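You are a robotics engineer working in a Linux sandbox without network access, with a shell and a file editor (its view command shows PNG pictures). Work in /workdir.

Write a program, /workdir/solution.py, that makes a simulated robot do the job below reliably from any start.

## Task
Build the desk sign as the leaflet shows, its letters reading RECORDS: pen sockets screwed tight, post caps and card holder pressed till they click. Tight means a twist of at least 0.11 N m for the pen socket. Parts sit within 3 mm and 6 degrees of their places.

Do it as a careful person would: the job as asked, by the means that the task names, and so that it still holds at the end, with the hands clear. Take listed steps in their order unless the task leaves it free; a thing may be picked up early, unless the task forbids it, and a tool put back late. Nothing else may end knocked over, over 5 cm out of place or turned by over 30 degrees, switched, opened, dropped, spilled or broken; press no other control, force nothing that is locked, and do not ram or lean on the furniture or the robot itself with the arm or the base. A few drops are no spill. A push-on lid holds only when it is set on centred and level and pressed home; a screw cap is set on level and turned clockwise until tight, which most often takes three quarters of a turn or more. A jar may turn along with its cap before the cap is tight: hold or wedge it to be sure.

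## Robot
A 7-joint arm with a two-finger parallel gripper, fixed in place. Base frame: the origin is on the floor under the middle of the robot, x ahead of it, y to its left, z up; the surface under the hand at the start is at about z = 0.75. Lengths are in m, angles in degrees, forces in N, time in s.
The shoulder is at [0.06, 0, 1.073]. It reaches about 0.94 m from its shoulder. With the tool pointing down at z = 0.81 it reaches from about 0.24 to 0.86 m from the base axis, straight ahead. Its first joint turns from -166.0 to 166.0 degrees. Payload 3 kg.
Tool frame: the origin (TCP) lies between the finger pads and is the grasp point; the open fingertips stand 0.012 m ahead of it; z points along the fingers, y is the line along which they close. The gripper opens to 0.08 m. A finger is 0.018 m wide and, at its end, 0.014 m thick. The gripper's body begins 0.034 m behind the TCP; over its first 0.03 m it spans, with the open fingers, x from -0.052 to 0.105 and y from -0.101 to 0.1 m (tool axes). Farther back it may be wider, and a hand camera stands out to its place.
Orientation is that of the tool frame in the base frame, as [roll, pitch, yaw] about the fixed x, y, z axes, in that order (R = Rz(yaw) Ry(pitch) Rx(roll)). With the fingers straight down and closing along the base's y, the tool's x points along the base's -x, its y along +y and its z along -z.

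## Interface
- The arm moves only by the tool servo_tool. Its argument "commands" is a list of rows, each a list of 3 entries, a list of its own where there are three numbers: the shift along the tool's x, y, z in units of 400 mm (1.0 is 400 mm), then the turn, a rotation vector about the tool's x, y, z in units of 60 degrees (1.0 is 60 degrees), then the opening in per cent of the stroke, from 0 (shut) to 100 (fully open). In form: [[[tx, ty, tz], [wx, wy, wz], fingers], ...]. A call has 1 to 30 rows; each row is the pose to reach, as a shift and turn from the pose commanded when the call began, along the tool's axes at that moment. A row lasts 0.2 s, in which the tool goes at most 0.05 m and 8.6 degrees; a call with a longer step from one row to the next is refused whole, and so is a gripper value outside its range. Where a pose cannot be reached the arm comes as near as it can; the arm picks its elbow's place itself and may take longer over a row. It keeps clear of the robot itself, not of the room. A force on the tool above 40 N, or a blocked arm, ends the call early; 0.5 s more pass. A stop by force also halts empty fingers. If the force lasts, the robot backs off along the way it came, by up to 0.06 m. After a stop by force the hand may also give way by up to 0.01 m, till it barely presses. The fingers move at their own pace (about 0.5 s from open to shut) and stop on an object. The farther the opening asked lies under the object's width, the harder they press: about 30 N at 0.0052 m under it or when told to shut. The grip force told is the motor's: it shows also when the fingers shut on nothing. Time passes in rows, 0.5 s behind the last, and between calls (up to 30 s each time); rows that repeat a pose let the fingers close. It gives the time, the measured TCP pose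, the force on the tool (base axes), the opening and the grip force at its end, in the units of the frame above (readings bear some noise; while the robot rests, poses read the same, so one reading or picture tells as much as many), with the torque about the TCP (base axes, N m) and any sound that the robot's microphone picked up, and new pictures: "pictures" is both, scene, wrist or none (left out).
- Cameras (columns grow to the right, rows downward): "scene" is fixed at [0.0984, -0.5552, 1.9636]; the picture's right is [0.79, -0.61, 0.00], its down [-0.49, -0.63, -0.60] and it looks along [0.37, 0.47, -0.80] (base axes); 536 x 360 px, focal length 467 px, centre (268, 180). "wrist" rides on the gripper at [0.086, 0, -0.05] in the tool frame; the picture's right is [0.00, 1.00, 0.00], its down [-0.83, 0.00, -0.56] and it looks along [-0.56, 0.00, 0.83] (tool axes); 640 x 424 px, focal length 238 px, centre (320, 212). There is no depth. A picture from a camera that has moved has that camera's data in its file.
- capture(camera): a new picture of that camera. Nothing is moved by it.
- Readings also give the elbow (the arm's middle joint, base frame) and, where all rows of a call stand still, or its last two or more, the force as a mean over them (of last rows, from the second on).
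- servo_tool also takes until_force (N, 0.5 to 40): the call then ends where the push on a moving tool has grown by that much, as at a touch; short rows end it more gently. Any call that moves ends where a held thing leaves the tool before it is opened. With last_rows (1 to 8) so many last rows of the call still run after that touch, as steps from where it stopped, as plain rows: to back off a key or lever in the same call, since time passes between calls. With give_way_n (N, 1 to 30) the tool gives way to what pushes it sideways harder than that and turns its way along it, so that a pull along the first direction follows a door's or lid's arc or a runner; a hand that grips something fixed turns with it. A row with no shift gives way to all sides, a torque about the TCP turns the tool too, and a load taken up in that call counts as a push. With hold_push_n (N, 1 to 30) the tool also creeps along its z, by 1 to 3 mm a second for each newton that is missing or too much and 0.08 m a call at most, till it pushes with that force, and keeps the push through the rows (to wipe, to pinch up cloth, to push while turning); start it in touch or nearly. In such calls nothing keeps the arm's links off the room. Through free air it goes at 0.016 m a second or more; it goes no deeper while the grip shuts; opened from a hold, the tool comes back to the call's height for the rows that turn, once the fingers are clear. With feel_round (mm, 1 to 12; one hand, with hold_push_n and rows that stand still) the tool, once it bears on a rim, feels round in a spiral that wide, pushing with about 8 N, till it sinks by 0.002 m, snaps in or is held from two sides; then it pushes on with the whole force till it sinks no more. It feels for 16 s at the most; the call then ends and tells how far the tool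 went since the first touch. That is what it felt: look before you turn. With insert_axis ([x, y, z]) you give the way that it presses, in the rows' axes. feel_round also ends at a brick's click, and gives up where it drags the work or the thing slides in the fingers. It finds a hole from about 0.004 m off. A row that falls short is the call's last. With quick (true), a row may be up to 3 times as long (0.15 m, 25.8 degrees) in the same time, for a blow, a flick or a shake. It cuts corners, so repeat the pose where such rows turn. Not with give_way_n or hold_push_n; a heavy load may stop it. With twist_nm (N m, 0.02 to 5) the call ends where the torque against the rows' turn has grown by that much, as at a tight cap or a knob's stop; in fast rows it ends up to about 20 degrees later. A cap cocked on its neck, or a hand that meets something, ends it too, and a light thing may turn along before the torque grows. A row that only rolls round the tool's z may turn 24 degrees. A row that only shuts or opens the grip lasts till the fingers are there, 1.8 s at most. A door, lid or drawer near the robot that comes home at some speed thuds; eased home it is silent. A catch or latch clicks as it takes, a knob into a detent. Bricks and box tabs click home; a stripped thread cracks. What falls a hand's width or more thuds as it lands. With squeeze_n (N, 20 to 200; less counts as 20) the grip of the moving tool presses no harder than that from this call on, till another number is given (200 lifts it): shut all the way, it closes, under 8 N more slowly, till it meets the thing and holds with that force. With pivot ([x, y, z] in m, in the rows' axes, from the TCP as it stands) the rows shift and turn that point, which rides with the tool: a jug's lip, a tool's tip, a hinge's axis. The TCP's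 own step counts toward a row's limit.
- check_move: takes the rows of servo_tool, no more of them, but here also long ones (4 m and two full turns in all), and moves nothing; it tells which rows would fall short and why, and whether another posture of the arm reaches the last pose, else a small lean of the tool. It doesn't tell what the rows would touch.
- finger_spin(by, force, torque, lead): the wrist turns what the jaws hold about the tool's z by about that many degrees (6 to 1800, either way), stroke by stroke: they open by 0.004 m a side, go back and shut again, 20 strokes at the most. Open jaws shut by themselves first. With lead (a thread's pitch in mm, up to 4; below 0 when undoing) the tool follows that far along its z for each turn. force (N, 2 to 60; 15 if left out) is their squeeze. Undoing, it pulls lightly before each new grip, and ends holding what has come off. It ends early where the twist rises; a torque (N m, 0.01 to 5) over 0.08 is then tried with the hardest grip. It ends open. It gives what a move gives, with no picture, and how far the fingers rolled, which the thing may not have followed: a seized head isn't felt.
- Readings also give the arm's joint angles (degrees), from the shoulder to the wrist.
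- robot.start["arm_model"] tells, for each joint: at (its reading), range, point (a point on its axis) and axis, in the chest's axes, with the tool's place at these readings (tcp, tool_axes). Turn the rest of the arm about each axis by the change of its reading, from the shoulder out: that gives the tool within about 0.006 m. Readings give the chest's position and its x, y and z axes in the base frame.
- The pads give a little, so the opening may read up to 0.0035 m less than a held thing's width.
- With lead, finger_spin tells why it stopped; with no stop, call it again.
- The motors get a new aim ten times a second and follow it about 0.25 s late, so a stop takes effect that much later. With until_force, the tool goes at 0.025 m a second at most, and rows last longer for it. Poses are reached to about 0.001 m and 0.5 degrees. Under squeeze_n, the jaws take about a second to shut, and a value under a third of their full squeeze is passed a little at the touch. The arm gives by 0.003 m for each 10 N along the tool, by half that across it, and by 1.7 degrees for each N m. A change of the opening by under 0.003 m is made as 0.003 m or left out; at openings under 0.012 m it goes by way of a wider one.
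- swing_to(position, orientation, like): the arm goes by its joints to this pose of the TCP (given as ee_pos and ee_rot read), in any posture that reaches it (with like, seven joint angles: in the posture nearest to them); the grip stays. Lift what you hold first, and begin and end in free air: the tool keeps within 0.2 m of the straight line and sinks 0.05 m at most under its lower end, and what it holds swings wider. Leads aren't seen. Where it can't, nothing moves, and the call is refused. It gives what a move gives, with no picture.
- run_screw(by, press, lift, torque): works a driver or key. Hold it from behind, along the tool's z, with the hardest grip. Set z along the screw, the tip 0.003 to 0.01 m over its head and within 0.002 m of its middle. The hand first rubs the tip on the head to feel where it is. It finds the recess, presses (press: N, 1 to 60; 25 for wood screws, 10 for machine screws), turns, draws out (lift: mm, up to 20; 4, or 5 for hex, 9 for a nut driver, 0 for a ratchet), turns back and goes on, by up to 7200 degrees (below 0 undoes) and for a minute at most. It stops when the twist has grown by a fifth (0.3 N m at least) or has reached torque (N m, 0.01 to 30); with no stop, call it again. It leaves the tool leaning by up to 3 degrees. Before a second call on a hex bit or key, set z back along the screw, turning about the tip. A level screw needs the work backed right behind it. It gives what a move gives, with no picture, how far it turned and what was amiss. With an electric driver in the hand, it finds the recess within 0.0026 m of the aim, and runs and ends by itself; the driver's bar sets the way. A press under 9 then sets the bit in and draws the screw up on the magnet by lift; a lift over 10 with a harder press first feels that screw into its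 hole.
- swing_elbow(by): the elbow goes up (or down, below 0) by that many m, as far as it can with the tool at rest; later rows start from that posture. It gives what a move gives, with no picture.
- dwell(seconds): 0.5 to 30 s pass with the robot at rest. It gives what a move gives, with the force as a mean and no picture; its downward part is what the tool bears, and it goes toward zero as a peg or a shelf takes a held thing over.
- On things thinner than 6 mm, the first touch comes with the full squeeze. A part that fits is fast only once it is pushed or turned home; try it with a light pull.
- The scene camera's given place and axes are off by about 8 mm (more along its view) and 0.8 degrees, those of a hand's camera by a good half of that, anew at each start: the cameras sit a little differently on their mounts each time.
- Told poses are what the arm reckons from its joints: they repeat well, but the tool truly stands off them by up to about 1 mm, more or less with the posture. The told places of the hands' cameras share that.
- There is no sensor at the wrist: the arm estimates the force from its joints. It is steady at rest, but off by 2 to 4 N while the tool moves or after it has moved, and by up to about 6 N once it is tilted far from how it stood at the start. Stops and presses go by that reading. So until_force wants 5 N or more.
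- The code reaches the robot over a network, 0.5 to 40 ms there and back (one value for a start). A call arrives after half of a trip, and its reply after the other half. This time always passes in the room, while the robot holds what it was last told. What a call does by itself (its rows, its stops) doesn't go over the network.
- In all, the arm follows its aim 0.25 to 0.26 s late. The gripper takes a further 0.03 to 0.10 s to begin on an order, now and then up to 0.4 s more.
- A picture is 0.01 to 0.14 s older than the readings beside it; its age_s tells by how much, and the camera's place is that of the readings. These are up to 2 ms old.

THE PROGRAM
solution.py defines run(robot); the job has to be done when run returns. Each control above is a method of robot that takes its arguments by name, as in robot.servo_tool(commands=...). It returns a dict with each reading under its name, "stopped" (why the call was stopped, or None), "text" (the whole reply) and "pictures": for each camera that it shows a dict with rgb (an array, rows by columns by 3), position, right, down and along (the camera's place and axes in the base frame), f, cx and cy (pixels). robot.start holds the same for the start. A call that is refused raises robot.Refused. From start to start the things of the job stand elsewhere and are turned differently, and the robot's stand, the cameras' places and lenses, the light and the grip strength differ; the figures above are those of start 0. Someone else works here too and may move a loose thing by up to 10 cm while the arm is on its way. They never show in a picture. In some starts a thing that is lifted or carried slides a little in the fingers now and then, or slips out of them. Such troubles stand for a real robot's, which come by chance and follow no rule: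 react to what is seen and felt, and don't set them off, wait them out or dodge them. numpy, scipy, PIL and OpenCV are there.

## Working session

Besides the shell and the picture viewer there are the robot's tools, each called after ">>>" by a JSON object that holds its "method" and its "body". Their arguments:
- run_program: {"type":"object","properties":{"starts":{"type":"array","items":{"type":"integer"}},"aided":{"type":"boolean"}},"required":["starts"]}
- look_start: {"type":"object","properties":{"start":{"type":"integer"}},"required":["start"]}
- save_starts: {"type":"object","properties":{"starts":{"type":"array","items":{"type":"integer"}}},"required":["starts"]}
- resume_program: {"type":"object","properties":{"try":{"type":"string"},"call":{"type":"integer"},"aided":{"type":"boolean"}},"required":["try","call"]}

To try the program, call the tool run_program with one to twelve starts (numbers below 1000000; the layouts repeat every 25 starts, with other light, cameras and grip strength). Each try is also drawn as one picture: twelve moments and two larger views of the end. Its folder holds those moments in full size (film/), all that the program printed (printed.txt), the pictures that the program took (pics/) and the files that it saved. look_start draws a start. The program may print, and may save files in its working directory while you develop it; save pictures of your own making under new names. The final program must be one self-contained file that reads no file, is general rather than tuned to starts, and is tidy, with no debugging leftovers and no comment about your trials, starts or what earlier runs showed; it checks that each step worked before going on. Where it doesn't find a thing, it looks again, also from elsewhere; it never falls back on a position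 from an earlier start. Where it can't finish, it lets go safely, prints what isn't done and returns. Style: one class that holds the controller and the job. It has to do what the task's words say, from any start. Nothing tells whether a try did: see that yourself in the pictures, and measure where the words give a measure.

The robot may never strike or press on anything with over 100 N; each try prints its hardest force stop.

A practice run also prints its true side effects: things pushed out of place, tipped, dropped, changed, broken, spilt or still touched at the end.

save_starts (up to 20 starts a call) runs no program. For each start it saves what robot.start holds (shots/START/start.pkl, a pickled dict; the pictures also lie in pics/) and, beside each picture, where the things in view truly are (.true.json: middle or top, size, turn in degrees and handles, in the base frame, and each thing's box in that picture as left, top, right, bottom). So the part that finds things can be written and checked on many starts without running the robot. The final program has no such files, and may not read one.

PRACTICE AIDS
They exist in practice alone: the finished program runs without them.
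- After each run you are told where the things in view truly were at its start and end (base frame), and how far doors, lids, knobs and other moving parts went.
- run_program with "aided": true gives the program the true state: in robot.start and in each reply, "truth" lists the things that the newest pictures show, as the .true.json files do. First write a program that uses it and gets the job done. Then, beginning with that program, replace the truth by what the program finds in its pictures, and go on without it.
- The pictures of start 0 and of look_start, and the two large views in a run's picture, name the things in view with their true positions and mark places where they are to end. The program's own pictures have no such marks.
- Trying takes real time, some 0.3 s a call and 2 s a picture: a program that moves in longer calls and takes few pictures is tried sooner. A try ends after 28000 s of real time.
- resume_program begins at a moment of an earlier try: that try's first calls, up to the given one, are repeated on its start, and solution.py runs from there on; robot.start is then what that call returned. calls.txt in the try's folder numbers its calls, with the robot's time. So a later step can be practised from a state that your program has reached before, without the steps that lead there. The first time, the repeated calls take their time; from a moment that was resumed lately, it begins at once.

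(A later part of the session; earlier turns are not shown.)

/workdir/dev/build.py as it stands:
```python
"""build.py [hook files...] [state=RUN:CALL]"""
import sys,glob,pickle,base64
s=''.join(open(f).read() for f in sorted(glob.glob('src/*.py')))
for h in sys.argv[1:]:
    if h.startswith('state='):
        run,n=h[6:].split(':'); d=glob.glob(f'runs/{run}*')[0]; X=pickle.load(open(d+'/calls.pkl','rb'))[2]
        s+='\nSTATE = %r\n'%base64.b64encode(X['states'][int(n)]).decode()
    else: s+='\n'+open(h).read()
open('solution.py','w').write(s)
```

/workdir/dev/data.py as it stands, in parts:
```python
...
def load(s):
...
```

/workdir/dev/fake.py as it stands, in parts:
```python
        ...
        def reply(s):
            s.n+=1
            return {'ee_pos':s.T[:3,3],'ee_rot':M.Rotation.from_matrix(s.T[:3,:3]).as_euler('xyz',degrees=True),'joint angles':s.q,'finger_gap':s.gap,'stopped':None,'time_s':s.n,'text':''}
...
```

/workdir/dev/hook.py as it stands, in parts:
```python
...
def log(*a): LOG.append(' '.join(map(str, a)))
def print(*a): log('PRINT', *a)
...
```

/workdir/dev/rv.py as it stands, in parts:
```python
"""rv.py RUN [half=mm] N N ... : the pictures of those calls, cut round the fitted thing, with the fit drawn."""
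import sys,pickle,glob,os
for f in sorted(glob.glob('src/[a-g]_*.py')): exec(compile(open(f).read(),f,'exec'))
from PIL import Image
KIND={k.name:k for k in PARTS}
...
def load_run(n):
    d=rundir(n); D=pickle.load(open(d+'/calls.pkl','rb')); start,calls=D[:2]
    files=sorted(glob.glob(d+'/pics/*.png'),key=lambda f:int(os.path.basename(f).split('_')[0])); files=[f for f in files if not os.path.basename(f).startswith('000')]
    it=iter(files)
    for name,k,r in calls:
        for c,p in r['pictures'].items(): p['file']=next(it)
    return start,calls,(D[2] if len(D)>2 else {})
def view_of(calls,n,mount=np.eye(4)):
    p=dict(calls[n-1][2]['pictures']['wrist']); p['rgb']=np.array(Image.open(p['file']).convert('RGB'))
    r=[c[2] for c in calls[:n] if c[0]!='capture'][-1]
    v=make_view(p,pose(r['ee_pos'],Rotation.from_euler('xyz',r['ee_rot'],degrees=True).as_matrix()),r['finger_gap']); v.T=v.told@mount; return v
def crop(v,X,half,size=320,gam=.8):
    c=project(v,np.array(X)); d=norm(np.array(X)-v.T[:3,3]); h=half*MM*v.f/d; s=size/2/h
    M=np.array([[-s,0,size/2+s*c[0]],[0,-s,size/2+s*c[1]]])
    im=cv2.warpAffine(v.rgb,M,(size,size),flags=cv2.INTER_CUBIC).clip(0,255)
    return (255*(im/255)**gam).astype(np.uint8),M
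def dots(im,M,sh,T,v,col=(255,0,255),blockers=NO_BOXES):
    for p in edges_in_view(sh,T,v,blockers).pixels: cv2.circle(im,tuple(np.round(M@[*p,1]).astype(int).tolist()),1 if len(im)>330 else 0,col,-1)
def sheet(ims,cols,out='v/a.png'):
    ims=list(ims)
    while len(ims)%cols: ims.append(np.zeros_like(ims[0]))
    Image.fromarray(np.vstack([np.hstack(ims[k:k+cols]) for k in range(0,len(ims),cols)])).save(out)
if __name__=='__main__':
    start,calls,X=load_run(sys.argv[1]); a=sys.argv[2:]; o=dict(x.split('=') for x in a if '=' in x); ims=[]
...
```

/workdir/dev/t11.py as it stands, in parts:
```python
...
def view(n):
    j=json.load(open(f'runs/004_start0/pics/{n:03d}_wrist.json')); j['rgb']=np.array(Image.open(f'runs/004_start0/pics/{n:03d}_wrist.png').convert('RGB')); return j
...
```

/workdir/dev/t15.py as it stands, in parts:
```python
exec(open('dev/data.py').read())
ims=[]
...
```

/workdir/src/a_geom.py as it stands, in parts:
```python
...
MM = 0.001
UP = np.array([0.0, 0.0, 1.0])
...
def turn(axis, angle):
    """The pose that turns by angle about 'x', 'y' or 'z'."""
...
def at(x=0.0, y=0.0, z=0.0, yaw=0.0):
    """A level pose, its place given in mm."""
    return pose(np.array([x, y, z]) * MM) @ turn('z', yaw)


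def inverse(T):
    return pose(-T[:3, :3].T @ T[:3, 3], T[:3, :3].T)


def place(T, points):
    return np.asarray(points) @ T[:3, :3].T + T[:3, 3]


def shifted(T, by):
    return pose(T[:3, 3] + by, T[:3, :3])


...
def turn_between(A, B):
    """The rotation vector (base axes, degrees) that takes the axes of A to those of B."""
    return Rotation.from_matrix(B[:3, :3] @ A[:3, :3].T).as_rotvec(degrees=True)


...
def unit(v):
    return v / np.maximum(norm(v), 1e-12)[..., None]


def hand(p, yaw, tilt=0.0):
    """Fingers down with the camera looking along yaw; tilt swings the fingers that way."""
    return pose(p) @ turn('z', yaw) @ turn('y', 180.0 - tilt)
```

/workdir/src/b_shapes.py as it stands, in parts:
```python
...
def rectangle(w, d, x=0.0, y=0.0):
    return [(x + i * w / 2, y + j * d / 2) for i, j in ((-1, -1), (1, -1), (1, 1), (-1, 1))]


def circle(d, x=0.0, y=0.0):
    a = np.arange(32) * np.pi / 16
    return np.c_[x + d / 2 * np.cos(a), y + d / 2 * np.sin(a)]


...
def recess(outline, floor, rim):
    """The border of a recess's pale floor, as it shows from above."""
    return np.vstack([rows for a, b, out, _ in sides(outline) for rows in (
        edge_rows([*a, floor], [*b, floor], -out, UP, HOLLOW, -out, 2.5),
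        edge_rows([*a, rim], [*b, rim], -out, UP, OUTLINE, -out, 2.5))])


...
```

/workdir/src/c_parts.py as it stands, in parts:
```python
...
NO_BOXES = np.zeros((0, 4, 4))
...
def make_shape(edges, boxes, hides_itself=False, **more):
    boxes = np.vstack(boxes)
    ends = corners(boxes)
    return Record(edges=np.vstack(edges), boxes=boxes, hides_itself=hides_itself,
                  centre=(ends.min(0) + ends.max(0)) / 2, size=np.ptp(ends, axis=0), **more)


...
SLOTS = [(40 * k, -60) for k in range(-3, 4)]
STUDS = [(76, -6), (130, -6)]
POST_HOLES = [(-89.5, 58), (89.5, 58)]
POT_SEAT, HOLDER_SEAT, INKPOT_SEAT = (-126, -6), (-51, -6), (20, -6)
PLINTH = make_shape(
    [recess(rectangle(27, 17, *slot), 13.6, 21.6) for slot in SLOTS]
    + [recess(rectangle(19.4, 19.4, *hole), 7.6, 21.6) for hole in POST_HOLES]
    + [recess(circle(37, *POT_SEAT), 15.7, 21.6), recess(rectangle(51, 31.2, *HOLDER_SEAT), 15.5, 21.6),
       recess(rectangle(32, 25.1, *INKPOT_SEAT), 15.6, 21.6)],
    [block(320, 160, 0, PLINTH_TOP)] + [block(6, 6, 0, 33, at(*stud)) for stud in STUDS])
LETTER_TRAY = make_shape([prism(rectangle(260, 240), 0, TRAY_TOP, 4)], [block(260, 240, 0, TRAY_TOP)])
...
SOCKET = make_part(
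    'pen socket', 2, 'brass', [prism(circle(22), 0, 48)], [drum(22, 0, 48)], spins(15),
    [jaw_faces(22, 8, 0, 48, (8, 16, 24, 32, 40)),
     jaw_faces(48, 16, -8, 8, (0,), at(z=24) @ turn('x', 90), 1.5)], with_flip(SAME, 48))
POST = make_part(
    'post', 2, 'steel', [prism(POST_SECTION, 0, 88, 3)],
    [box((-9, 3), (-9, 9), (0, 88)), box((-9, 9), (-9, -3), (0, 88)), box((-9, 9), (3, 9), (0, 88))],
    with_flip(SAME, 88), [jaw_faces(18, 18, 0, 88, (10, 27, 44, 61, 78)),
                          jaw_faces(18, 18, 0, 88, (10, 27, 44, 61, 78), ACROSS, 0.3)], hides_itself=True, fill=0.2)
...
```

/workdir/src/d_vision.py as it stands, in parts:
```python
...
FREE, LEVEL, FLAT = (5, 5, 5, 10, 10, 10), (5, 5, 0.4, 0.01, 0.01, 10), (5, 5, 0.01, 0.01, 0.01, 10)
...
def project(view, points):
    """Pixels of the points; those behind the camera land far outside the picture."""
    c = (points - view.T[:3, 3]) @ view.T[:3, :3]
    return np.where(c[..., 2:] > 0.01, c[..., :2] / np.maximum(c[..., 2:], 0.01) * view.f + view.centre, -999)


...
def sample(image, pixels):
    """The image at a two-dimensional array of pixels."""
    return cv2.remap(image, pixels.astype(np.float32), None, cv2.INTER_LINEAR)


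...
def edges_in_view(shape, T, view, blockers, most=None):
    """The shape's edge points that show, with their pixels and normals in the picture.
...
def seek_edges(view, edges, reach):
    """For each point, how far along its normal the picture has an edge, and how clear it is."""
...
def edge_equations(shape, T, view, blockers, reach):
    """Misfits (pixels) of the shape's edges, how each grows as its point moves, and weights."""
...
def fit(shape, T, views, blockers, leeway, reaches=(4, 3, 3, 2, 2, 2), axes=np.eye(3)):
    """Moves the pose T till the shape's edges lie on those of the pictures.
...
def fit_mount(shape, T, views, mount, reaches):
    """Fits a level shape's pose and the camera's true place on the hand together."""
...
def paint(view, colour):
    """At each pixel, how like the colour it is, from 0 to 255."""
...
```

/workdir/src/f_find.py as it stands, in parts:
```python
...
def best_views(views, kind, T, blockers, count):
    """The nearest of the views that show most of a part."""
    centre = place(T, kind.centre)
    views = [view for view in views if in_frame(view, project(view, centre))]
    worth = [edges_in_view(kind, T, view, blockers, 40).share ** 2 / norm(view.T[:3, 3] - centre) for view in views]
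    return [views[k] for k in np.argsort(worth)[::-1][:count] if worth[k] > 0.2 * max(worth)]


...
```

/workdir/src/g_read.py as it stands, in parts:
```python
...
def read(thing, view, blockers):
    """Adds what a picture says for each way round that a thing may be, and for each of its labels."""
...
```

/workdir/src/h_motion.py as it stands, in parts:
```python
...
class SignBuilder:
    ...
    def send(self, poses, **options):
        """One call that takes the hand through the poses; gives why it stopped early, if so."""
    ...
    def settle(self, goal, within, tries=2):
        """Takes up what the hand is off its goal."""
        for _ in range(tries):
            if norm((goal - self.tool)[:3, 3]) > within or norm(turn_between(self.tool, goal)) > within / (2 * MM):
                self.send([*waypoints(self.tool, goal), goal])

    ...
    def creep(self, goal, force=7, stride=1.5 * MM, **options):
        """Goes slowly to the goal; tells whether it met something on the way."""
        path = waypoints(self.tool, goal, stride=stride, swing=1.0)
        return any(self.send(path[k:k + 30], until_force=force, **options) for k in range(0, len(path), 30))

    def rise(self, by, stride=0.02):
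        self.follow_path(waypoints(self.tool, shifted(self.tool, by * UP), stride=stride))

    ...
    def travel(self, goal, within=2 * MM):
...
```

```bash
cd /workdir; grep -v "^SURVEY\|TRUTH" runs/011_start3/log.txt | sed -n 2,100p | cut -c1-170; python dev/rv.py 011 half=70 169 $(grep -o "hold #2[0-9]*" runs/011_start3/log.txt | tail -1 | tr -dc 0-9) 311 314 320 326 373 386
```

```text
  TAKE #47 pen socket   (240.0 17.1 24.4 | 90.0 0.0 179.1) tool (240.1 25.1 32.4 | -180.0 0.0 -90.9) open 28 cost 10.4 aside cpu 14
   refit #50 pen socket 0.77 (240.1 17.8 24.4 | 90.0 0.0 -179.7) [-0.4 0.7 0.0 | 0.0 0.0 1.2] [ 0.8 -0.8]
     #52 servo_ until_for=9 z 32.2 F [0.9, -0.7, 2.0] gap 35.7  
   refit #53 pen socket 0.54 (240.0 17.6 24.4 | 90.0 0.0 -179.9) [0.0 -0.2 0.0 | 0.0 -0.0 -0.2] [ 1.  -1.4]
   hold #59 0.49 [-1.1 -0.3 -0.0 | 0.0 -1.7 -0.3]
     #61 servo_ until_for=6 z 19.7 F [0.3, 2.1, 5.1] gap 22.0  
   refit #64 pen socket 0.77 (384.8 -239.2 10.9 | 90.0 0.0 133.5) [2.5 -3.0 0.0 | 0.0 -0.0 -1.4] [ 0.5 -2.9]
  TAKE #64 pen socket   (384.8 -239.2 10.9 | 90.0 0.0 133.5) tool (412.4 -213.0 21.3 | 180.0 30.0 43.5) open 28 cost 6.9 aside cpu 15
   refit #68 pen socket 0.29 (385.6 -238.0 10.9 | 90.0 0.0 133.3) [0.9 1.2 0.0 | -0.0 -0.0 -0.2] [ 0.5 -3.6]
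     #70 servo_ until_for=9 z 22.9 F [0.6, 0.6, -0.7] gap 36.1  
   refit #71 pen socket 0.16 (385.6 -238.0 10.9 | 90.0 0.0 133.3) [0.0 0.0 0.0 | 0.0 0.0 0.0] [ 0.5 -3.6]
PRINT the pen socket is not where it was
  SEEK #81 pen socket 1 -> 0
   refit #84 pen socket 0.00 (384.8 -238.2 10.7 | 90.0 0.0 132.4) [0.0 0.0 0.0 | 0.0 0.0 0.0] [ 0. -0.]
PRINT the pen socket is not where it was
  SEEK #93 pen socket 1 -> 0
   refit #97 pen socket 0.77 (351.9 -309.0 10.3 | 90.0 0.0 139.0) [-0.2 0.6 0.0 | -0.0 0.0 -1.1] [ 0.4 -0.4]
  TAKE #97 pen socket   (351.9 -309.0 10.3 | 90.0 0.0 139.0) tool (376.8 -280.3 20.7 | 180.0 30.0 49.0) open 28 cost 7.1 aside cpu 18
   refit #99 pen socket 0.27 (352.1 -308.2 10.3 | 90.0 0.0 138.8) [0.2 0.8 0.0 | -0.0 0.0 -0.2] [ 0.5 -1.1]
     #101 servo_ until_for=9 z 21.6 F [2.3, 1.2, 1.3] gap 36.5  
   refit #102 pen socket 0.40 (353.3 -305.8 10.3 | 90.0 0.0 138.2) [1.4 2.2 -0.0 | -0.0 0.0 -0.6] [ 0.7 -1.9]
   hold #109 1.00 [2.9 0.7 3.3 | 0.2 14.1 0.3]
     #111 servo_ until_for=6 z 45.8 F [3.4, 0.4, 1.2] gap 22.0 row 5: touch 
   refit #114 pen socket 0.09 (400.4 -219.5 0.0 | -0.0 0.0 -165.1) [0.0 0.0 0.0 | 0.0 0.0 0.0] [ 1.6 -2.3]
PRINT the pen socket is not where it was
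  SEEK #157 pen socket 1 -> 0
  TAKE #157 pen socket   (401.9 -236.6 4.0 | 0.8 4.0 90.3) tool (402.2 -234.9 27.9 | -179.7 -4.1 -104.8) open 28 cost 0.0 home cpu 23
   refit #160 pen socket 0.63 (401.4 -237.0 4.0 | 0.8 4.0 87.6) [-0.4 -0.4 -0.0 | -0.0 0.0 -2.7] [ 0.3 -1.2]
     #162 servo_ until_for=9 z 28.8 F [1.1, 1.1, -0.3] gap 36.1  
   refit #163 pen socket 0.56 (401.2 -235.9 4.0 | 0.8 4.0 82.1) [0.0 1.1 -0.0 | 0.0 0.0 -5.5] [-0.1 -1.3]
  OVER #166
   hold #169 0.38 [-0.2 -0.5 -0.0 | 0.7 -0.5 -0.0]
   seat [-0.1 -0.4 0.0 | -0.0 -0.0 0.0]
     #172 servo_ until_for=7 z 62.4 F [1.5, 1.2, 1.5] gap 23.2 row 3: touch 
     #173 servo_ hold_push=10 feel_roun=4 z 57.5 F [1.7, -0.4, -0.2] gap 22.8 row 3: it sank and bears again, or is held from two sides {'the tool went since the first to
     #174 servo_ until_for=7 z 57.5 F [1.8, -0.2, 0.3] gap 22.8 row 3: touch 
   inserted #174 short 10.2 (72.8 -9.2 32.2 | -0.4 0.5 75.0)
     #176 finger by=360 force=15 torque=0.14 lead=1 z 57.3 F [1.2, 0.4, -0.1] gap 35.7  {'fingers rolled': 360.0, 'strokes': 4}
[0.5786, -0.1158, 0.8073] [179.5, -1.4, 149.9] [-0.05, 0.16, 0.11]
     #179 finger by=360 force=15 torque=0.14 lead=1 z 57.2 F [0.6, -0.1, 0.8] gap 35.7  {'fingers rolled': 360.0, 'strokes': 4}
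[0.5782, -0.1156, 0.8072] [179.4, -1.7, 149.8] [0.13, 0.11, 0.02]
     #182 finger by=360 force=15 torque=0.14 lead=1 z 56.6 F [0.3, -0.4, 0.4] gap 36.5  {'fingers rolled': 360.0, 'strokes': 4}
[0.5785, -0.1156, 0.8066] [179.7, -1.7, 149.2] [0.06, 0.05, 0.0]
     #185 finger by=360 force=15 torque=0.14 lead=1 z 56.4 F [2.2, 1.0, 0.7] gap 35.7  {'fingers rolled': 360.0, 'strokes': 4}
[0.5788, -0.1156, 0.8064] [-180.0, -2.2, 148.9] [-0.22, 0.44, -0.05]
     #188 finger by=360 force=15 torque=0.14 lead=1 z 56.4 F [1.3, 0.5, -0.7] gap 35.0 the twist at the wrist rose to the torque asked for {'fingers rolled': 2.0, 'stroke
[0.5788, -0.1158, 0.8064] [-180.0, -2.1, 141.9] [-0.03, 0.18, -0.01]
   refit #193 pen socket 0.47 (70.7 -13.1 31.1 | -0.2 1.8 77.4) [-3.6 -6.5 -0.0 | 0.0 0.0 10.5] [-0.3 -1.6]
STEP #193
   refit #196 pen socket 0.88 (306.3 4.6 24.9 | 90.0 -0.0 96.8) [-0.3 -0.4 0.0 | 0.0 -0.0 0.4] [ 0.6 -0.8]
  TAKE #196 pen socket   (306.3 4.6 24.9 | 90.0 -0.0 96.8) tool (330.2 8.3 33.4 | 178.7 -7.1 -86.1) open 55 cost 12.7 rough cpu 25
   refit #199 pen socket 0.83 (306.6 4.1 24.9 | 90.0 -0.0 97.3) [0.3 -0.2 0.0 | -0.0 -0.0 0.5] [ 0.6 -0.8]
     #201 servo_ until_for=9 z 33.8 F [3.0, -0.4, -1.3] gap 60.0  
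   refit #202 pen socket 0.82 (306.7 4.0 24.9 | 90.0 -0.0 97.6) [0.1 -0.1 0.0 | 0.0 -0.0 0.2] [ 0.6 -0.8]
   hold #208 0.79 [-0.7 -1.3 -0.0 | 1.0 0.1 -0.8]
     #210 servo_ until_for=6 z 20.1 F [-0.5, -0.3, 1.8] gap 47.9 row 10: touch 
   refit #213 pen socket 0.83 (376.1 -220.3 10.9 | 90.0 -0.0 91.0) [-0.0 -0.3 0.0 | -0.0 -0.0 1.1] [ 0.6 -0.8]
  TAKE #213 pen socket   (376.1 -220.3 10.9 | 90.0 -0.0 91.0) tool (414.1 -219.6 21.3 | -180.0 30.0 1.0) open 28 cost 6.9 aside cpu 25
   refit #216 pen socket 0.27 (378.5 -219.5 10.9 | 90.0 -0.0 90.1) [2.4 0.4 0.0 | -0.0 -0.0 -0.9] [ 0.9 -1.5]
     #218 servo_ until_for=9 z 22.9 F [1.8, 0.9, 0.1] gap 35.7  
   refit #219 pen socket 0.07 (378.5 -219.5 10.9 | 90.0 -0.0 90.1) [0.0 0.0 0.0 | 0.0 0.0 0.0] [ 0.9 -1.5]
PRINT the pen socket is not where it was
  SEEK #228 pen socket 1 -> 0
   refit #232 pen socket 0.75 (376.1 -219.4 10.9 | 90.0 -0.0 89.6) [0.1 -0.1 0.0 | 0.0 -0.0 -1.4] [-0.1 -0.8]
  TAKE #232 pen socket   (376.1 -219.4 10.9 | 90.0 -0.0 89.6) tool (414.1 -219.6 21.3 | -180.0 30.0 -0.4) open 28 cost 6.9 aside cpu 26
   refit #237 pen socket 0.24 (378.0 -219.3 10.9 | 90.0 -0.0 89.9) [2.0 0.2 0.0 | -0.0 -0.0 0.3] [ 0.1 -1.4]
     #239 servo_ until_for=9 z 22.3 F [1.9, 1.9, 0.0] gap 36.1  
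   refit #240 pen socket 0.09 (378.0 -219.3 10.9 | 90.0 -0.0 89.9) [0.0 0.0 0.0 | 0.0 0.0 0.0] [ 0.1 -1.4]
PRINT the pen socket is not where it was
  SEEK #250 pen socket 1 -> 0
   refit #254 pen socket 0.85 (376.0 -218.5 10.7 | 90.0 -0.0 88.7) [-0.1 -0.6 0.0 | 0.0 -0.0 0.9] [-0.1 -0.8]
  TAKE #254 pen socket   (376.0 -218.5 10.7 | 90.0 -0.0 88.7) tool (414.0 -219.4 21.1 | -180.0 30.0 -1.3) open 28 cost 6.9 aside cpu 27
   refit #259 pen socket 0.26 (377.7 -219.2 10.7 | 90.0 -0.0 89.7) [1.6 -0.3 0.0 | -0.0 -0.0 1.0] [ 0.1 -1.5]
     #261 servo_ until_for=9 z 21.7 F [0.6, 1.5, 0.0] gap 35.7  
   refit #262 pen socket 0.58 (379.9 -219.1 10.7 | 90.0 -0.0 89.5) [2.2 0.0 -0.0 | 0.0 0.0 -0.1] [ 0.3 -2.3]
   hold #268 0.66 [-0.6 -1.4 -0.0 | 0.8 -1.7 1.5]
     #270 servo_ until_for=6 z 43.4 F [3.6, 3.0, -0.7] gap 21.7 row 5: touch 
   refit #273 pen socket 0.85 (402.1 -219.5 0.0 | -0.0 0.0 -168.6) [1.7 0.6 0.0 | 0.0 -0.0 -3.5] [ 1. -3.]
  TAKE #273 pen socket   (402.1 -219.5 0.0 | -0.0 0.0 -168.6) tool (402.1 -219.5 32.0 | -180.0 -0.0 -3.6) open 28 cost 0.1 home cpu 28
   refit #277 pen socket 0.77 (403.4 -218.9 0.0 | -0.0 0.0 -167.0) [1.3 0.7 0.0 | 0.0 0.0 1.6] [ 1.7 -3.2]
     #279 servo_ until_for=9 z 33.5 F [1.9, 0.8, 0.5] gap 35.7  
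   refit #280 pen socket 0.77 (405.2 -218.7 0.0 | -0.0 0.0 -171.4) [1.8 0.2 -0.0 | 0.0 0.0 -4.4] [ 2.3 -3.9]
  OVER #283
   hold #286 0.78 [-0.6 0.1 0.0 | -0.4 -0.6 -0.0]
   seat [-0.8 -0.5 0.0 | -0.0 -0.0 -0.0]
     #289 servo_ until_for=7 z 61.4 F [0.5, 0.3, -6.0] gap 22.0 row 7: touch 
   inserted #289 short 7.0 (130.0 -7.8 29.0 | 0.2 0.0 -165.0)
     #291 finger by=360 force=15 torque=0.14 lead=1 z 63.4 F [1.3, 0.1, 2.2] gap 35.0  {'fingers rolled': 360.0, 'strokes': 3}
[0.5808, -0.1688, 0.8134] [180.0, 0.7, 90.3] [0.06, 0.29, -0.03]
     #294 finger by=360 force=15 torque=0.14 lead=1 z 62.6 F [1.7, 1.5, 0.7] gap 35.0  {'fingers rolled': 360.0, 'strokes': 3}
[0.5801, -0.1702, 0.8126] [-179.8, 1.3, 90.3] [-0.07, 0.2, -0.04]
     #297 finger by=360 force=15 torque=0.14 lead=1 z 62.1 F [1.9, 2.4, 0.1] gap 35.0  {'fingers rolled': 360.0, 'strokes': 3}
[0.5799, -0.1701, 0.8121] [-179.7, 1.5, 90.0] [-0.13, 0.38, 0.06]
     #300 finger by=360 force=15 torque=0.14 lead=1 z 61.4 F [0.8, 0.9, 1.9] gap 35.0  {'fingers rolled': 360.0, 'strokes': 3}
[0.5799, -0.1703, 0.8114] [-179.6, 1.7, 89.9] [0.17, 0.0, -0.01]
     #303 finger by=360 force=15 torque=0.14 lead=1 z 61.4 F [1.5, 0.3, 1.0] gap 34.6 the twist at the wrist rose to the torque asked for {'fingers rolled': 206.0, 'strok
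[0.5788, -0.1706, 0.8114] [-179.0, 2.0, 89.0] [0.18, 0.13, -0.06]
   refit #308 pen socket 0.78 (126.2 -5.7 29.0 | -1.2 -2.2 23.6) [-4.6 -0.1 -0.0 | 0.0 0.0 9.7] [ 3.8 -4.7]
STEP #308
```

View /workdir/v/a.png

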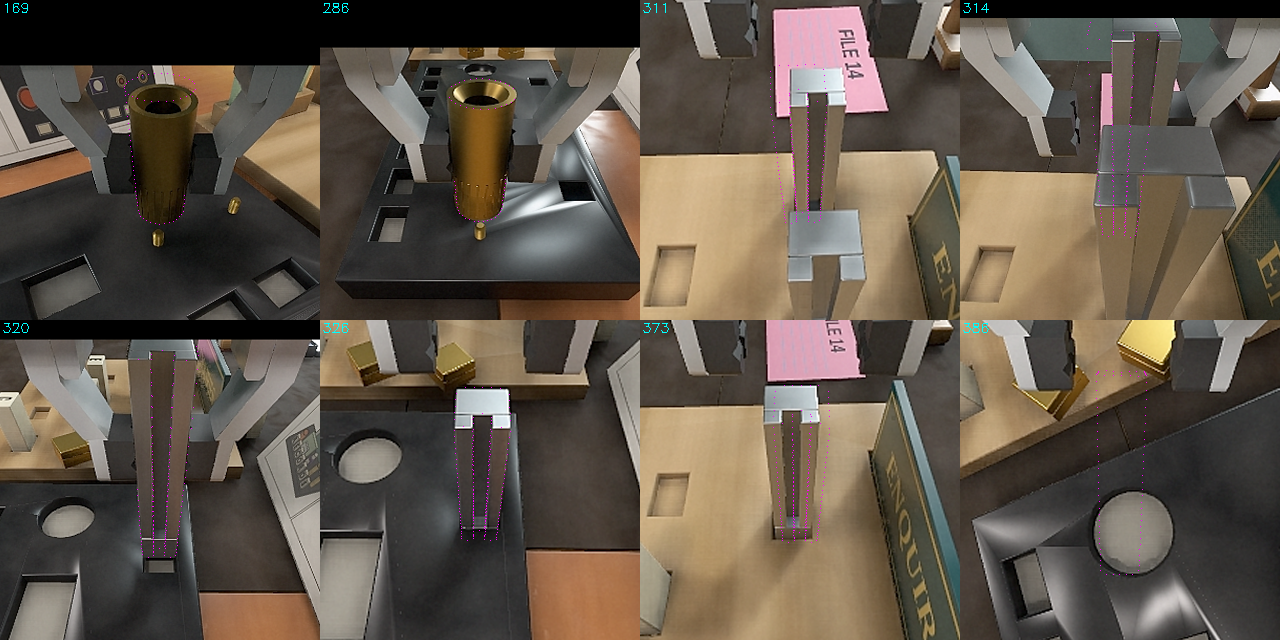

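```bash
cd /workdir; cat > dev/t16.py <<'E'
import sys; a=sys.argv; exec(open('dev/rv.py').read().split("if __name__")[0])
start,calls,X=load_run('011'); P=X['plinth']; c=pickle.load(open('v/things3.pkl','rb')); T0=c['fx'][1]
V={}
for n,(name,k,r) in enumerate(calls,1):
    if name=='capture' and 'wrist' in r['pictures']:
        v=V[n]=view_of(calls,n,X['mount']); v.gains=X['gains']
        if edges_in_view(LETTER_TRAY,T0,v,NO_BOXES).share>.8:
            T,m=fit(LETTER_TRAY,T0,[v],NO_BOXES,FLAT,(8,6,5,4,3,2)); 
            tr=[t for t in r.get('truth') or [] if 'plate' in t['name']]
            print(n,((T-T0)[:3,3]/MM).round(1),round(turn_between(T0,T)[2],1),round(m,2),tr and tr[0]['centre'],end=' | ')
vs=[v for n,v in V.items() if n>327]; ims=[]
for st in STUDS:
    T=P@at(*st,23); w=best_views(vs,SOCKET,T,NO_BOXES,8); U,m=fit(SOCKET,T,w,NO_BOXES,FREE); print('\n',place(inverse(P),U[:3,3])/MM,m)
    w=sorted(w,key=lambda v:unit(v.T[:3,3]-T[:3,3])[2])
    ims+=[crop(v,place(T,SOCKET.centre),40)[0] for v in w[:2]]
sheet(ims,4)
print([t for n in V for t in calls[n-1][2].get('truth') or [] if 'socket' in t['name']][-3:])
E
python dev/t16.py
```

```text
19 [1.2 0.6 0. ] 0.0 0.83 [0.7, 0.285, 0.788] | 22 [ 1.3 -0.1  0. ] 0.1 0.83 [0.7, 0.285, 0.788] | 26 [-0.2 -0.8 -0. ] -0.0 0.71 [0.7, 0.285, 0.788] | 141 [-0.2  0.2  0. ] 0.1 0.8 [0.7, 0.285, 0.788] | 143 [-0.3 -0.5  0. ] 0.1 0.68 [0.7, 0.285, 0.788] | 151 [ 1.4 -0.4  0. ] 0.1 0.82 [0.7, 0.285, 0.788] | 331 [-4.6  0.7  0. ] 1.3 0.8 [0.696, 0.286, 0.788] | 354 [-4.2 -0.1  0. ] 1.3 0.82 [0.696, 0.286, 0.788] | 357 [-4.6 -0.7  0. ] 1.3 0.69 [0.696, 0.286, 0.788] | 365 [-2.7 -0.6  0. ] 1.3 0.81 [0.696, 0.286, 0.788] | 383 [-4.  -0.9  0. ] 1.3 0.73 [0.696, 0.286, 0.788] | 390 [-4.2  0.3  0. ] 1.3 0.75 [0.696, 0.286, 0.788] |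 
 [75.01038398 -5.86425767 23.72217248] 0.7385450963833174

 [129.31368414  -5.81827299  23.21129763] 0.7079569148167443
[]
```

View /workdir/v/a.png

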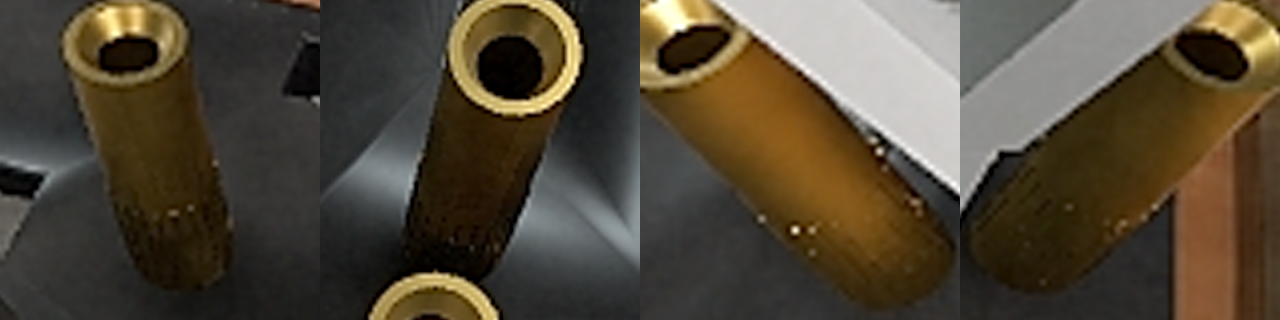

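```bash
cd /workdir; cat > dev/t17.py <<'E'
import sys; a=sys.argv; exec(open('dev/rv.py').read().split("if __name__")[0])
start,calls,X=load_run('011'); P=X['plinth']
def parts(kind,T,view):
    edges=edges_in_view(kind,T,view,NO_BOXES,200); offset,clear=seek_edges(view,edges,2); like,rim=paint(view,kind.colour),edges.inward!=0
    inner=project(view,0.65*edges.X+0.35*place(T,kind.centre)); outer=edges.pixels-4*edges.inward[:,None]*edges.normal
    return np.mean(np.minimum(1.5*clear/(1+(offset/.9)**2),1)),np.mean(sample(like,inner[None])[0]/255),np.mean(sample(like,outer[None])[0][rim]/255)
for n,name,T in X['trace']:
    if n in (53,68,71,84,114,169,193,219,240,320,326,373,386):
        v=view_of(calls,n,X['mount']); v.gains=X['gains']; k=KIND[name]
        U,m=fit(k,T,[v],NO_BOXES,(5,5,2,1,1,10),(6,5,4,3,3,2,2))
        print(n,name,np.round(parts(k,T,v),2),np.round(parts(k,U,v),2),((place(U,k.centre)-place(T,k.centre))@P[:3,:3]/MM).round(1))
def face(view,T,F,w,h,px=.125):
    x,y=np.meshgrid((np.arange(int(w/px))+.5)*px-w/2,h/2-(np.arange(int(h/px))+.5)*px)
    im=cv2.remap(view.rgb,project(view,place(T@F,np.dstack([x,y,0*x])*MM)).astype(np.float32),None,cv2.INTER_CUBIC); im=(255*(im/255)**.6).astype(np.uint8)
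    im[::40,::8]=(0,255,255); im[::8,::40]=(0,255,255); return im
T=[t[2] for t in X['trace'] if t[0]==320][0]; v=view_of(calls,320,X['mount']); T=fit(POST,T,[v],NO_BOXES,FREE)[0]
ims=[face(v,T,at(9,0,15)@turn('z',90)@turn('x',90),30,40),face(v,T,at(9,0,75)@turn('z',90)@turn('x',90),30,40)]
T=[t[2] for t in X['trace'] if t[0]==326][0]; v=view_of(calls,326,X['mount']); T=fit(POST,T,[v],NO_BOXES,FREE)[0]
ims+=[face(v,T,at(9,0,15)@turn('z',90)@turn('x',90),30,40),face(v,T,at(0,0,88),30,40)]
for n in (114,219):
    v=view_of(calls,n,X['mount']); T=[t[2] for t in X['trace'] if t[0]==n][0]; im,M=crop(v,place(T,SOCKET.centre),40); dots(im,M,SOCKET,T,v); ims.append(im[:,40:280])
sheet(ims,6)
E
python dev/t17.py
```

```text
53 pen socket [0.55 0.84 0.03] [0.86 0.79 0.03] [-0.4 -4.   2.3]
68 pen socket [0.72 0.31 0.  ] [0.82 0.31 0.  ] [1.8 1.6 0.7]
71 pen socket [0.5  0.09 0.  ] [0.84 0.15 0.  ] [ 1.7  1.9 -0.5]
84 pen socket [0.03 0.   0.  ] [0.05 0.   0.  ] [-0.6 -1.5 -0.4]
114 pen socket [0.04 0.12 0.08] [0.12 0.13 0.08] [ 1.4 -1.  -0.5]
169 pen socket [0.37 0.75 0.  ] [0.5  0.77 0.  ] [ 0.4 -0.3  0.1]
193 pen socket [0.48 0.74 0.  ] [0.85 0.8  0.  ] [ 2.4  3.4 -4.2]
219 pen socket [0.35 0.08 0.  ] [0.98 0.1  0.  ] [ 1.3  0.8 -0.5]
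240 pen socket [0.52 0.07 0.  ] [1.   0.13 0.  ] [ 1.5 -1.1 -1. ]
320 post [0.7  0.05 0.43] [0.73 0.05 0.44] [-0.7 -0.1 -0.5]
326 post [0.68 0.07 0.19] [0.69 0.06 0.2 ] [ 0.2 -0.  -0.4]
373 post [0.09 0.05 0.18] [0.6  0.03 0.17] [0.7 3.  0.9]
386 post [0.09 0.34 0.19] [0.15 0.33 0.19] [-0.9 -0.1  0.7]
```

View /workdir/v/a.png

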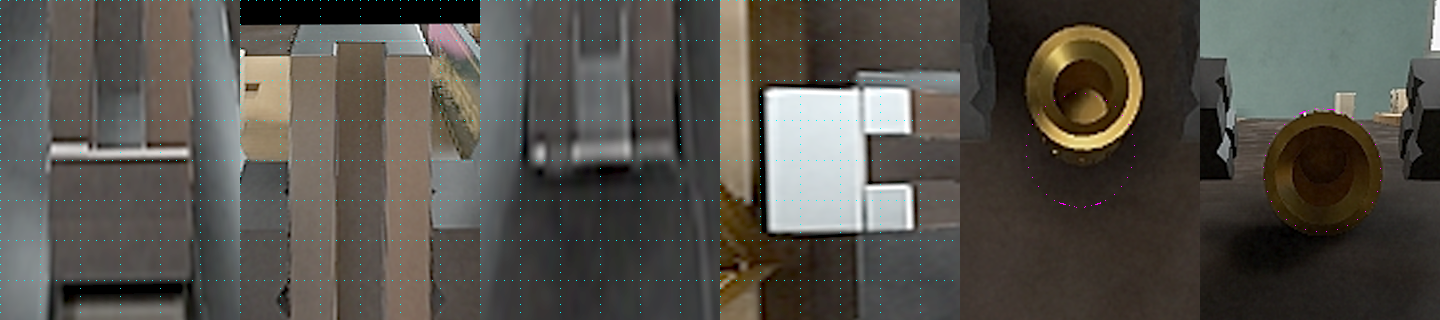

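```bash
cd /workdir; cat > dev/x2.py <<'E'
def EXPERIMENT(B):
    B.opening = 0
    for name, x, y, z in (('desk', 120, -110, 0), ('plinth', 110, -35, 22), ('plinth', 120, 25, 22), ('desk', 60, 110, 0), ('tray', 230, -10, 14), ('desk', 178, -10, 0), ('plinth', 150, -25, 22)):
        g = B.plinth @ hand(np.array([x, y, z + 12 + 30]) * MM, 0 if y < 100 else 90, 0)
        try: B.travel(g)
        except Trouble as t: log(t); continue
        B.settle(shifted(g, -24 * MM * UP), 1 * MM)
        B.creep(shifted(g, -38 * MM * UP), 6, .5 * MM); z1 = B.tool[2, 3]
        B.send([B.tool] * 8, hold_push_n=6)
        log('PRINT', name, x, y, 'tip %.1f %.1f' % (z1 * 1000 - 762, B.tool[2, 3] * 1000 - 762), B.reply['ft_force'], B.reply.get('mean force'))
        B.rise(.03)
E
python dev/build.py dev/hook.py dev/x2.py state=011:47
```

```text
(no output)
```

>>> {"method": "resume_program", "body": {"try": "011_start3", "call": 47}}

```text
start 3: the program ran to its end; ended at 150 s after 39 calls; force stops 0; side effects: none; picture: runs/012_start3/film.png
truly, at the start (base frame, m): sign plinth middle [0.585, -0.04, 0.766], turned -90.0 degrees; letter block middle [0.515, 0.315, 0.78], turned -90.0 degrees; letter block middle [0.58, 0.285, 0.78], turned -90.0 degrees; letter block middle [0.515, 0.195, 0.78], turned -90.0 degrees; letter block middle [0.515, 0.375, 0.78], turned -90.0 degrees; letter block middle [0.58, 0.225, 0.78], turned -90.0 degrees; letter block middle [0.743, 0.242, 0.772], turned 99.0 degrees; letter block middle [0.414, 0.253, 0.772], turned -159.0 degrees; grooved post middle [0.648, 0.38, 0.802], turned -90.0 degrees; grooved post middle [0.648, 0.325, 0.802], turned -90.0 degrees; name plate middle [0.7, 0.285, 0.788], turned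 -90.0 degrees; red desk pen middle [0.684, -0.463, 0.834], turned -90.0 degrees; blue desk pen middle [0.685, -0.403, 0.834], turned -90.0 degrees; clip pot middle [0.525, -0.46, 0.781], turned -90.0 degrees; card pack middle [0.685, -0.3, 0.794], turned -90.0 degrees; violet inkpot middle [0.499, -0.389, 0.791], turned -161.0 degrees
truly, at the end (base frame, m): sign plinth middle [0.585, -0.04, 0.766], turned -90.0 degrees; letter block middle [0.515, 0.315, 0.78], turned -90.0 degrees; letter block middle [0.515, 0.195, 0.78], turned -90.0 degrees; letter block middle [0.515, 0.375, 0.78], turned -90.0 degrees; letter block middle [0.743, 0.242, 0.772], turned 99.0 degrees; letter block middle [0.414, 0.253, 0.772], turned -159.0 degrees; grooved post middle [0.648, 0.38, 0.802], turned -90.0 degrees; grooved post middle [0.648, 0.325, 0.802], turned -90.0 degrees; name plate middle [0.7, 0.285, 0.788], turned -90.0 degrees; red desk pen middle [0.684, -0.463, 0.834], turned -90.0 degrees; blue desk pen middle [0.684, -0.403, 0.834], turned -90.0 degrees; clip pot middle [0.525, -0.46, 0.781], turned -90.0 degrees; card pack middle [0.685, -0.3, 0.794], turned -90.0 degrees; violet inkpot middle [0.499, -0.389, 0.791], turned -161.0 degrees; pen socket middle [0.594, -0.371, 0.775], turned -174.0 degrees; pen socket middle [0.627, -0.28, 0.775], turned -91.0 degrees
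PRINT desk 120 -110 tip 0.3 0.3 [0.0, 0.6, 6.8] [0.39, 0.53, 5.74]
PRINT plinth 110 -35 tip 24.1 24.1 [0.7, 0.9, 5.7] [0.76, 0.97, 5.57]
PRINT plinth 120 25 tip 24.2 24.2 [-0.1, 2.0, 5.3] [-0.41, 2.08, 5.69]
PRINT desk 60 110 tip 0.2 0.2 [-0.9, -0.6, 5.2] [-1.0, -0.57, 5.54]
PRINT tray 230 -10 tip 13.9 13.9 [-0.2, 0.8, 4.0] [-1.03, 1.19, 5.82]
PRINT desk 178 -10 tip 0.0 0.0 [-0.2, -0.7, 5.2] [-0.35, -0.61, 5.73]
PRINT plinth 150 -25 tip 24.5 24.3 [0.5, -0.5, 4.6] [0.18, -0.27, 5.94]
calls 39 cpu 1
```

```bash
cd /workdir; cat > dev/t18.py <<'E'
exec(open('dev/data.py').read())
def model(rim,dz,grow,rg=0):
    def rec(w,d,c,floor):
        f=lambda g:(rectangle(w+g,d+g,*c) if d else circle(w+g,*c))
        A=recess(f(grow),floor+dz,rim); Bm=recess(f(grow+rg),floor+dz,rim)
        return np.vstack([A[A[:,12]==2],Bm[Bm[:,12]==1]])
    return make_shape([rec(27,17,s,14) for s in SLOTS]+[rec(19,19,h,8) for h in POST_HOLES]+[rec(37,0,POT_SEAT,16),rec(51,31,HOLDER_SEAT,16),rec(32,25,INKPOT_SEAT,16)],[PLINTH.boxes])
D=[load(s) for s in (0,1,2,3,13,14)]
for par in [(21.6,-.4,0),(22,0,0),(23,0,0),(24,0,0),(24,0,0,1),(23.5,0,0,.5),(22,0,-.3),(22,0,.3),(21,0,0),(22,1,0)]:
    S=model(*par); out=[]; res=[]; w=[]
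    for V,P,TR in D:
        V=V[:6] if 0 else [v for v in V if v.tag!='survey']; m=inverse(V[0].told)@V[0].T
        T,m2=fit_mount(S,P,V,m,(3,2,2,2)); out.append(T[2,3]*1000-750)
        for v in V:
            _,_,o,ww=edge_equations(S,T,v,NO_BOXES,2); res+=list(o); w+=list(ww)
        for v in V: v.T=v.told@m
    res,w=np.array(res),np.array(w); print(par,np.round(out,1),'rms %.3f w %.3f'%(np.sqrt((w*res**2).sum()/w.sum()),w.mean()))
exec(open('dev/rv.py').read().split("if __name__")[0].split('from PIL import Image')[1]); start,calls,X=load_run('011'); P=X['plinth']; ims=[]
for n,c in ((169,(40,-60)),(286,(120,-60)),(326,(-126,-6)),(286,(89.5,58))):
    v=view_of(calls,n,X['mount']); ims.append(crop(v,place(P,np.array([*c,20])*MM),24,320,.5)[0])
sheet(ims,4)
E
OMP_NUM_THREADS=1 python dev/t18.py
```

```text
(21.6, -0.4, 0) [-0.1  1.3  0.8 -0.   1.1  0.8] rms 0.348 w 0.635
(22, 0, 0) [-0.5  0.9  0.4 -0.4  0.7  0.4] rms 0.348 w 0.635
(23, 0, 0) [-0.7  0.6  0.  -0.7  0.3  0. ] rms 0.389 w 0.599
(24, 0, 0) [-0.8  0.4 -0.2 -1.   0.2  0.1] rms 0.452 w 0.545
(24, 0, 0, 1) [-0.6  0.7  0.1 -0.3  0.4  0.1] rms 0.436 w 0.557
(23.5, 0, 0, 0.5) [-0.6  0.7  0.1 -0.6  0.3  0. ] rms 0.406 w 0.584
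(22, 0, -0.3) [-0.4  1.   0.5 -0.3  0.8  0.5] rms 0.373 w 0.618
(22, 0, 0.3) [-0.5  0.8  0.3 -0.5  0.7  0.3] rms 0.389 w 0.607
(21, 0, 0) [-0.1  1.1  0.6 -0.2  1.   0.9] rms 0.402 w 0.600
(22, 1, 0) [-1.1  0.2 -0.3 -1.1  0.2 -0.1] rms 0.404 w 0.598
```

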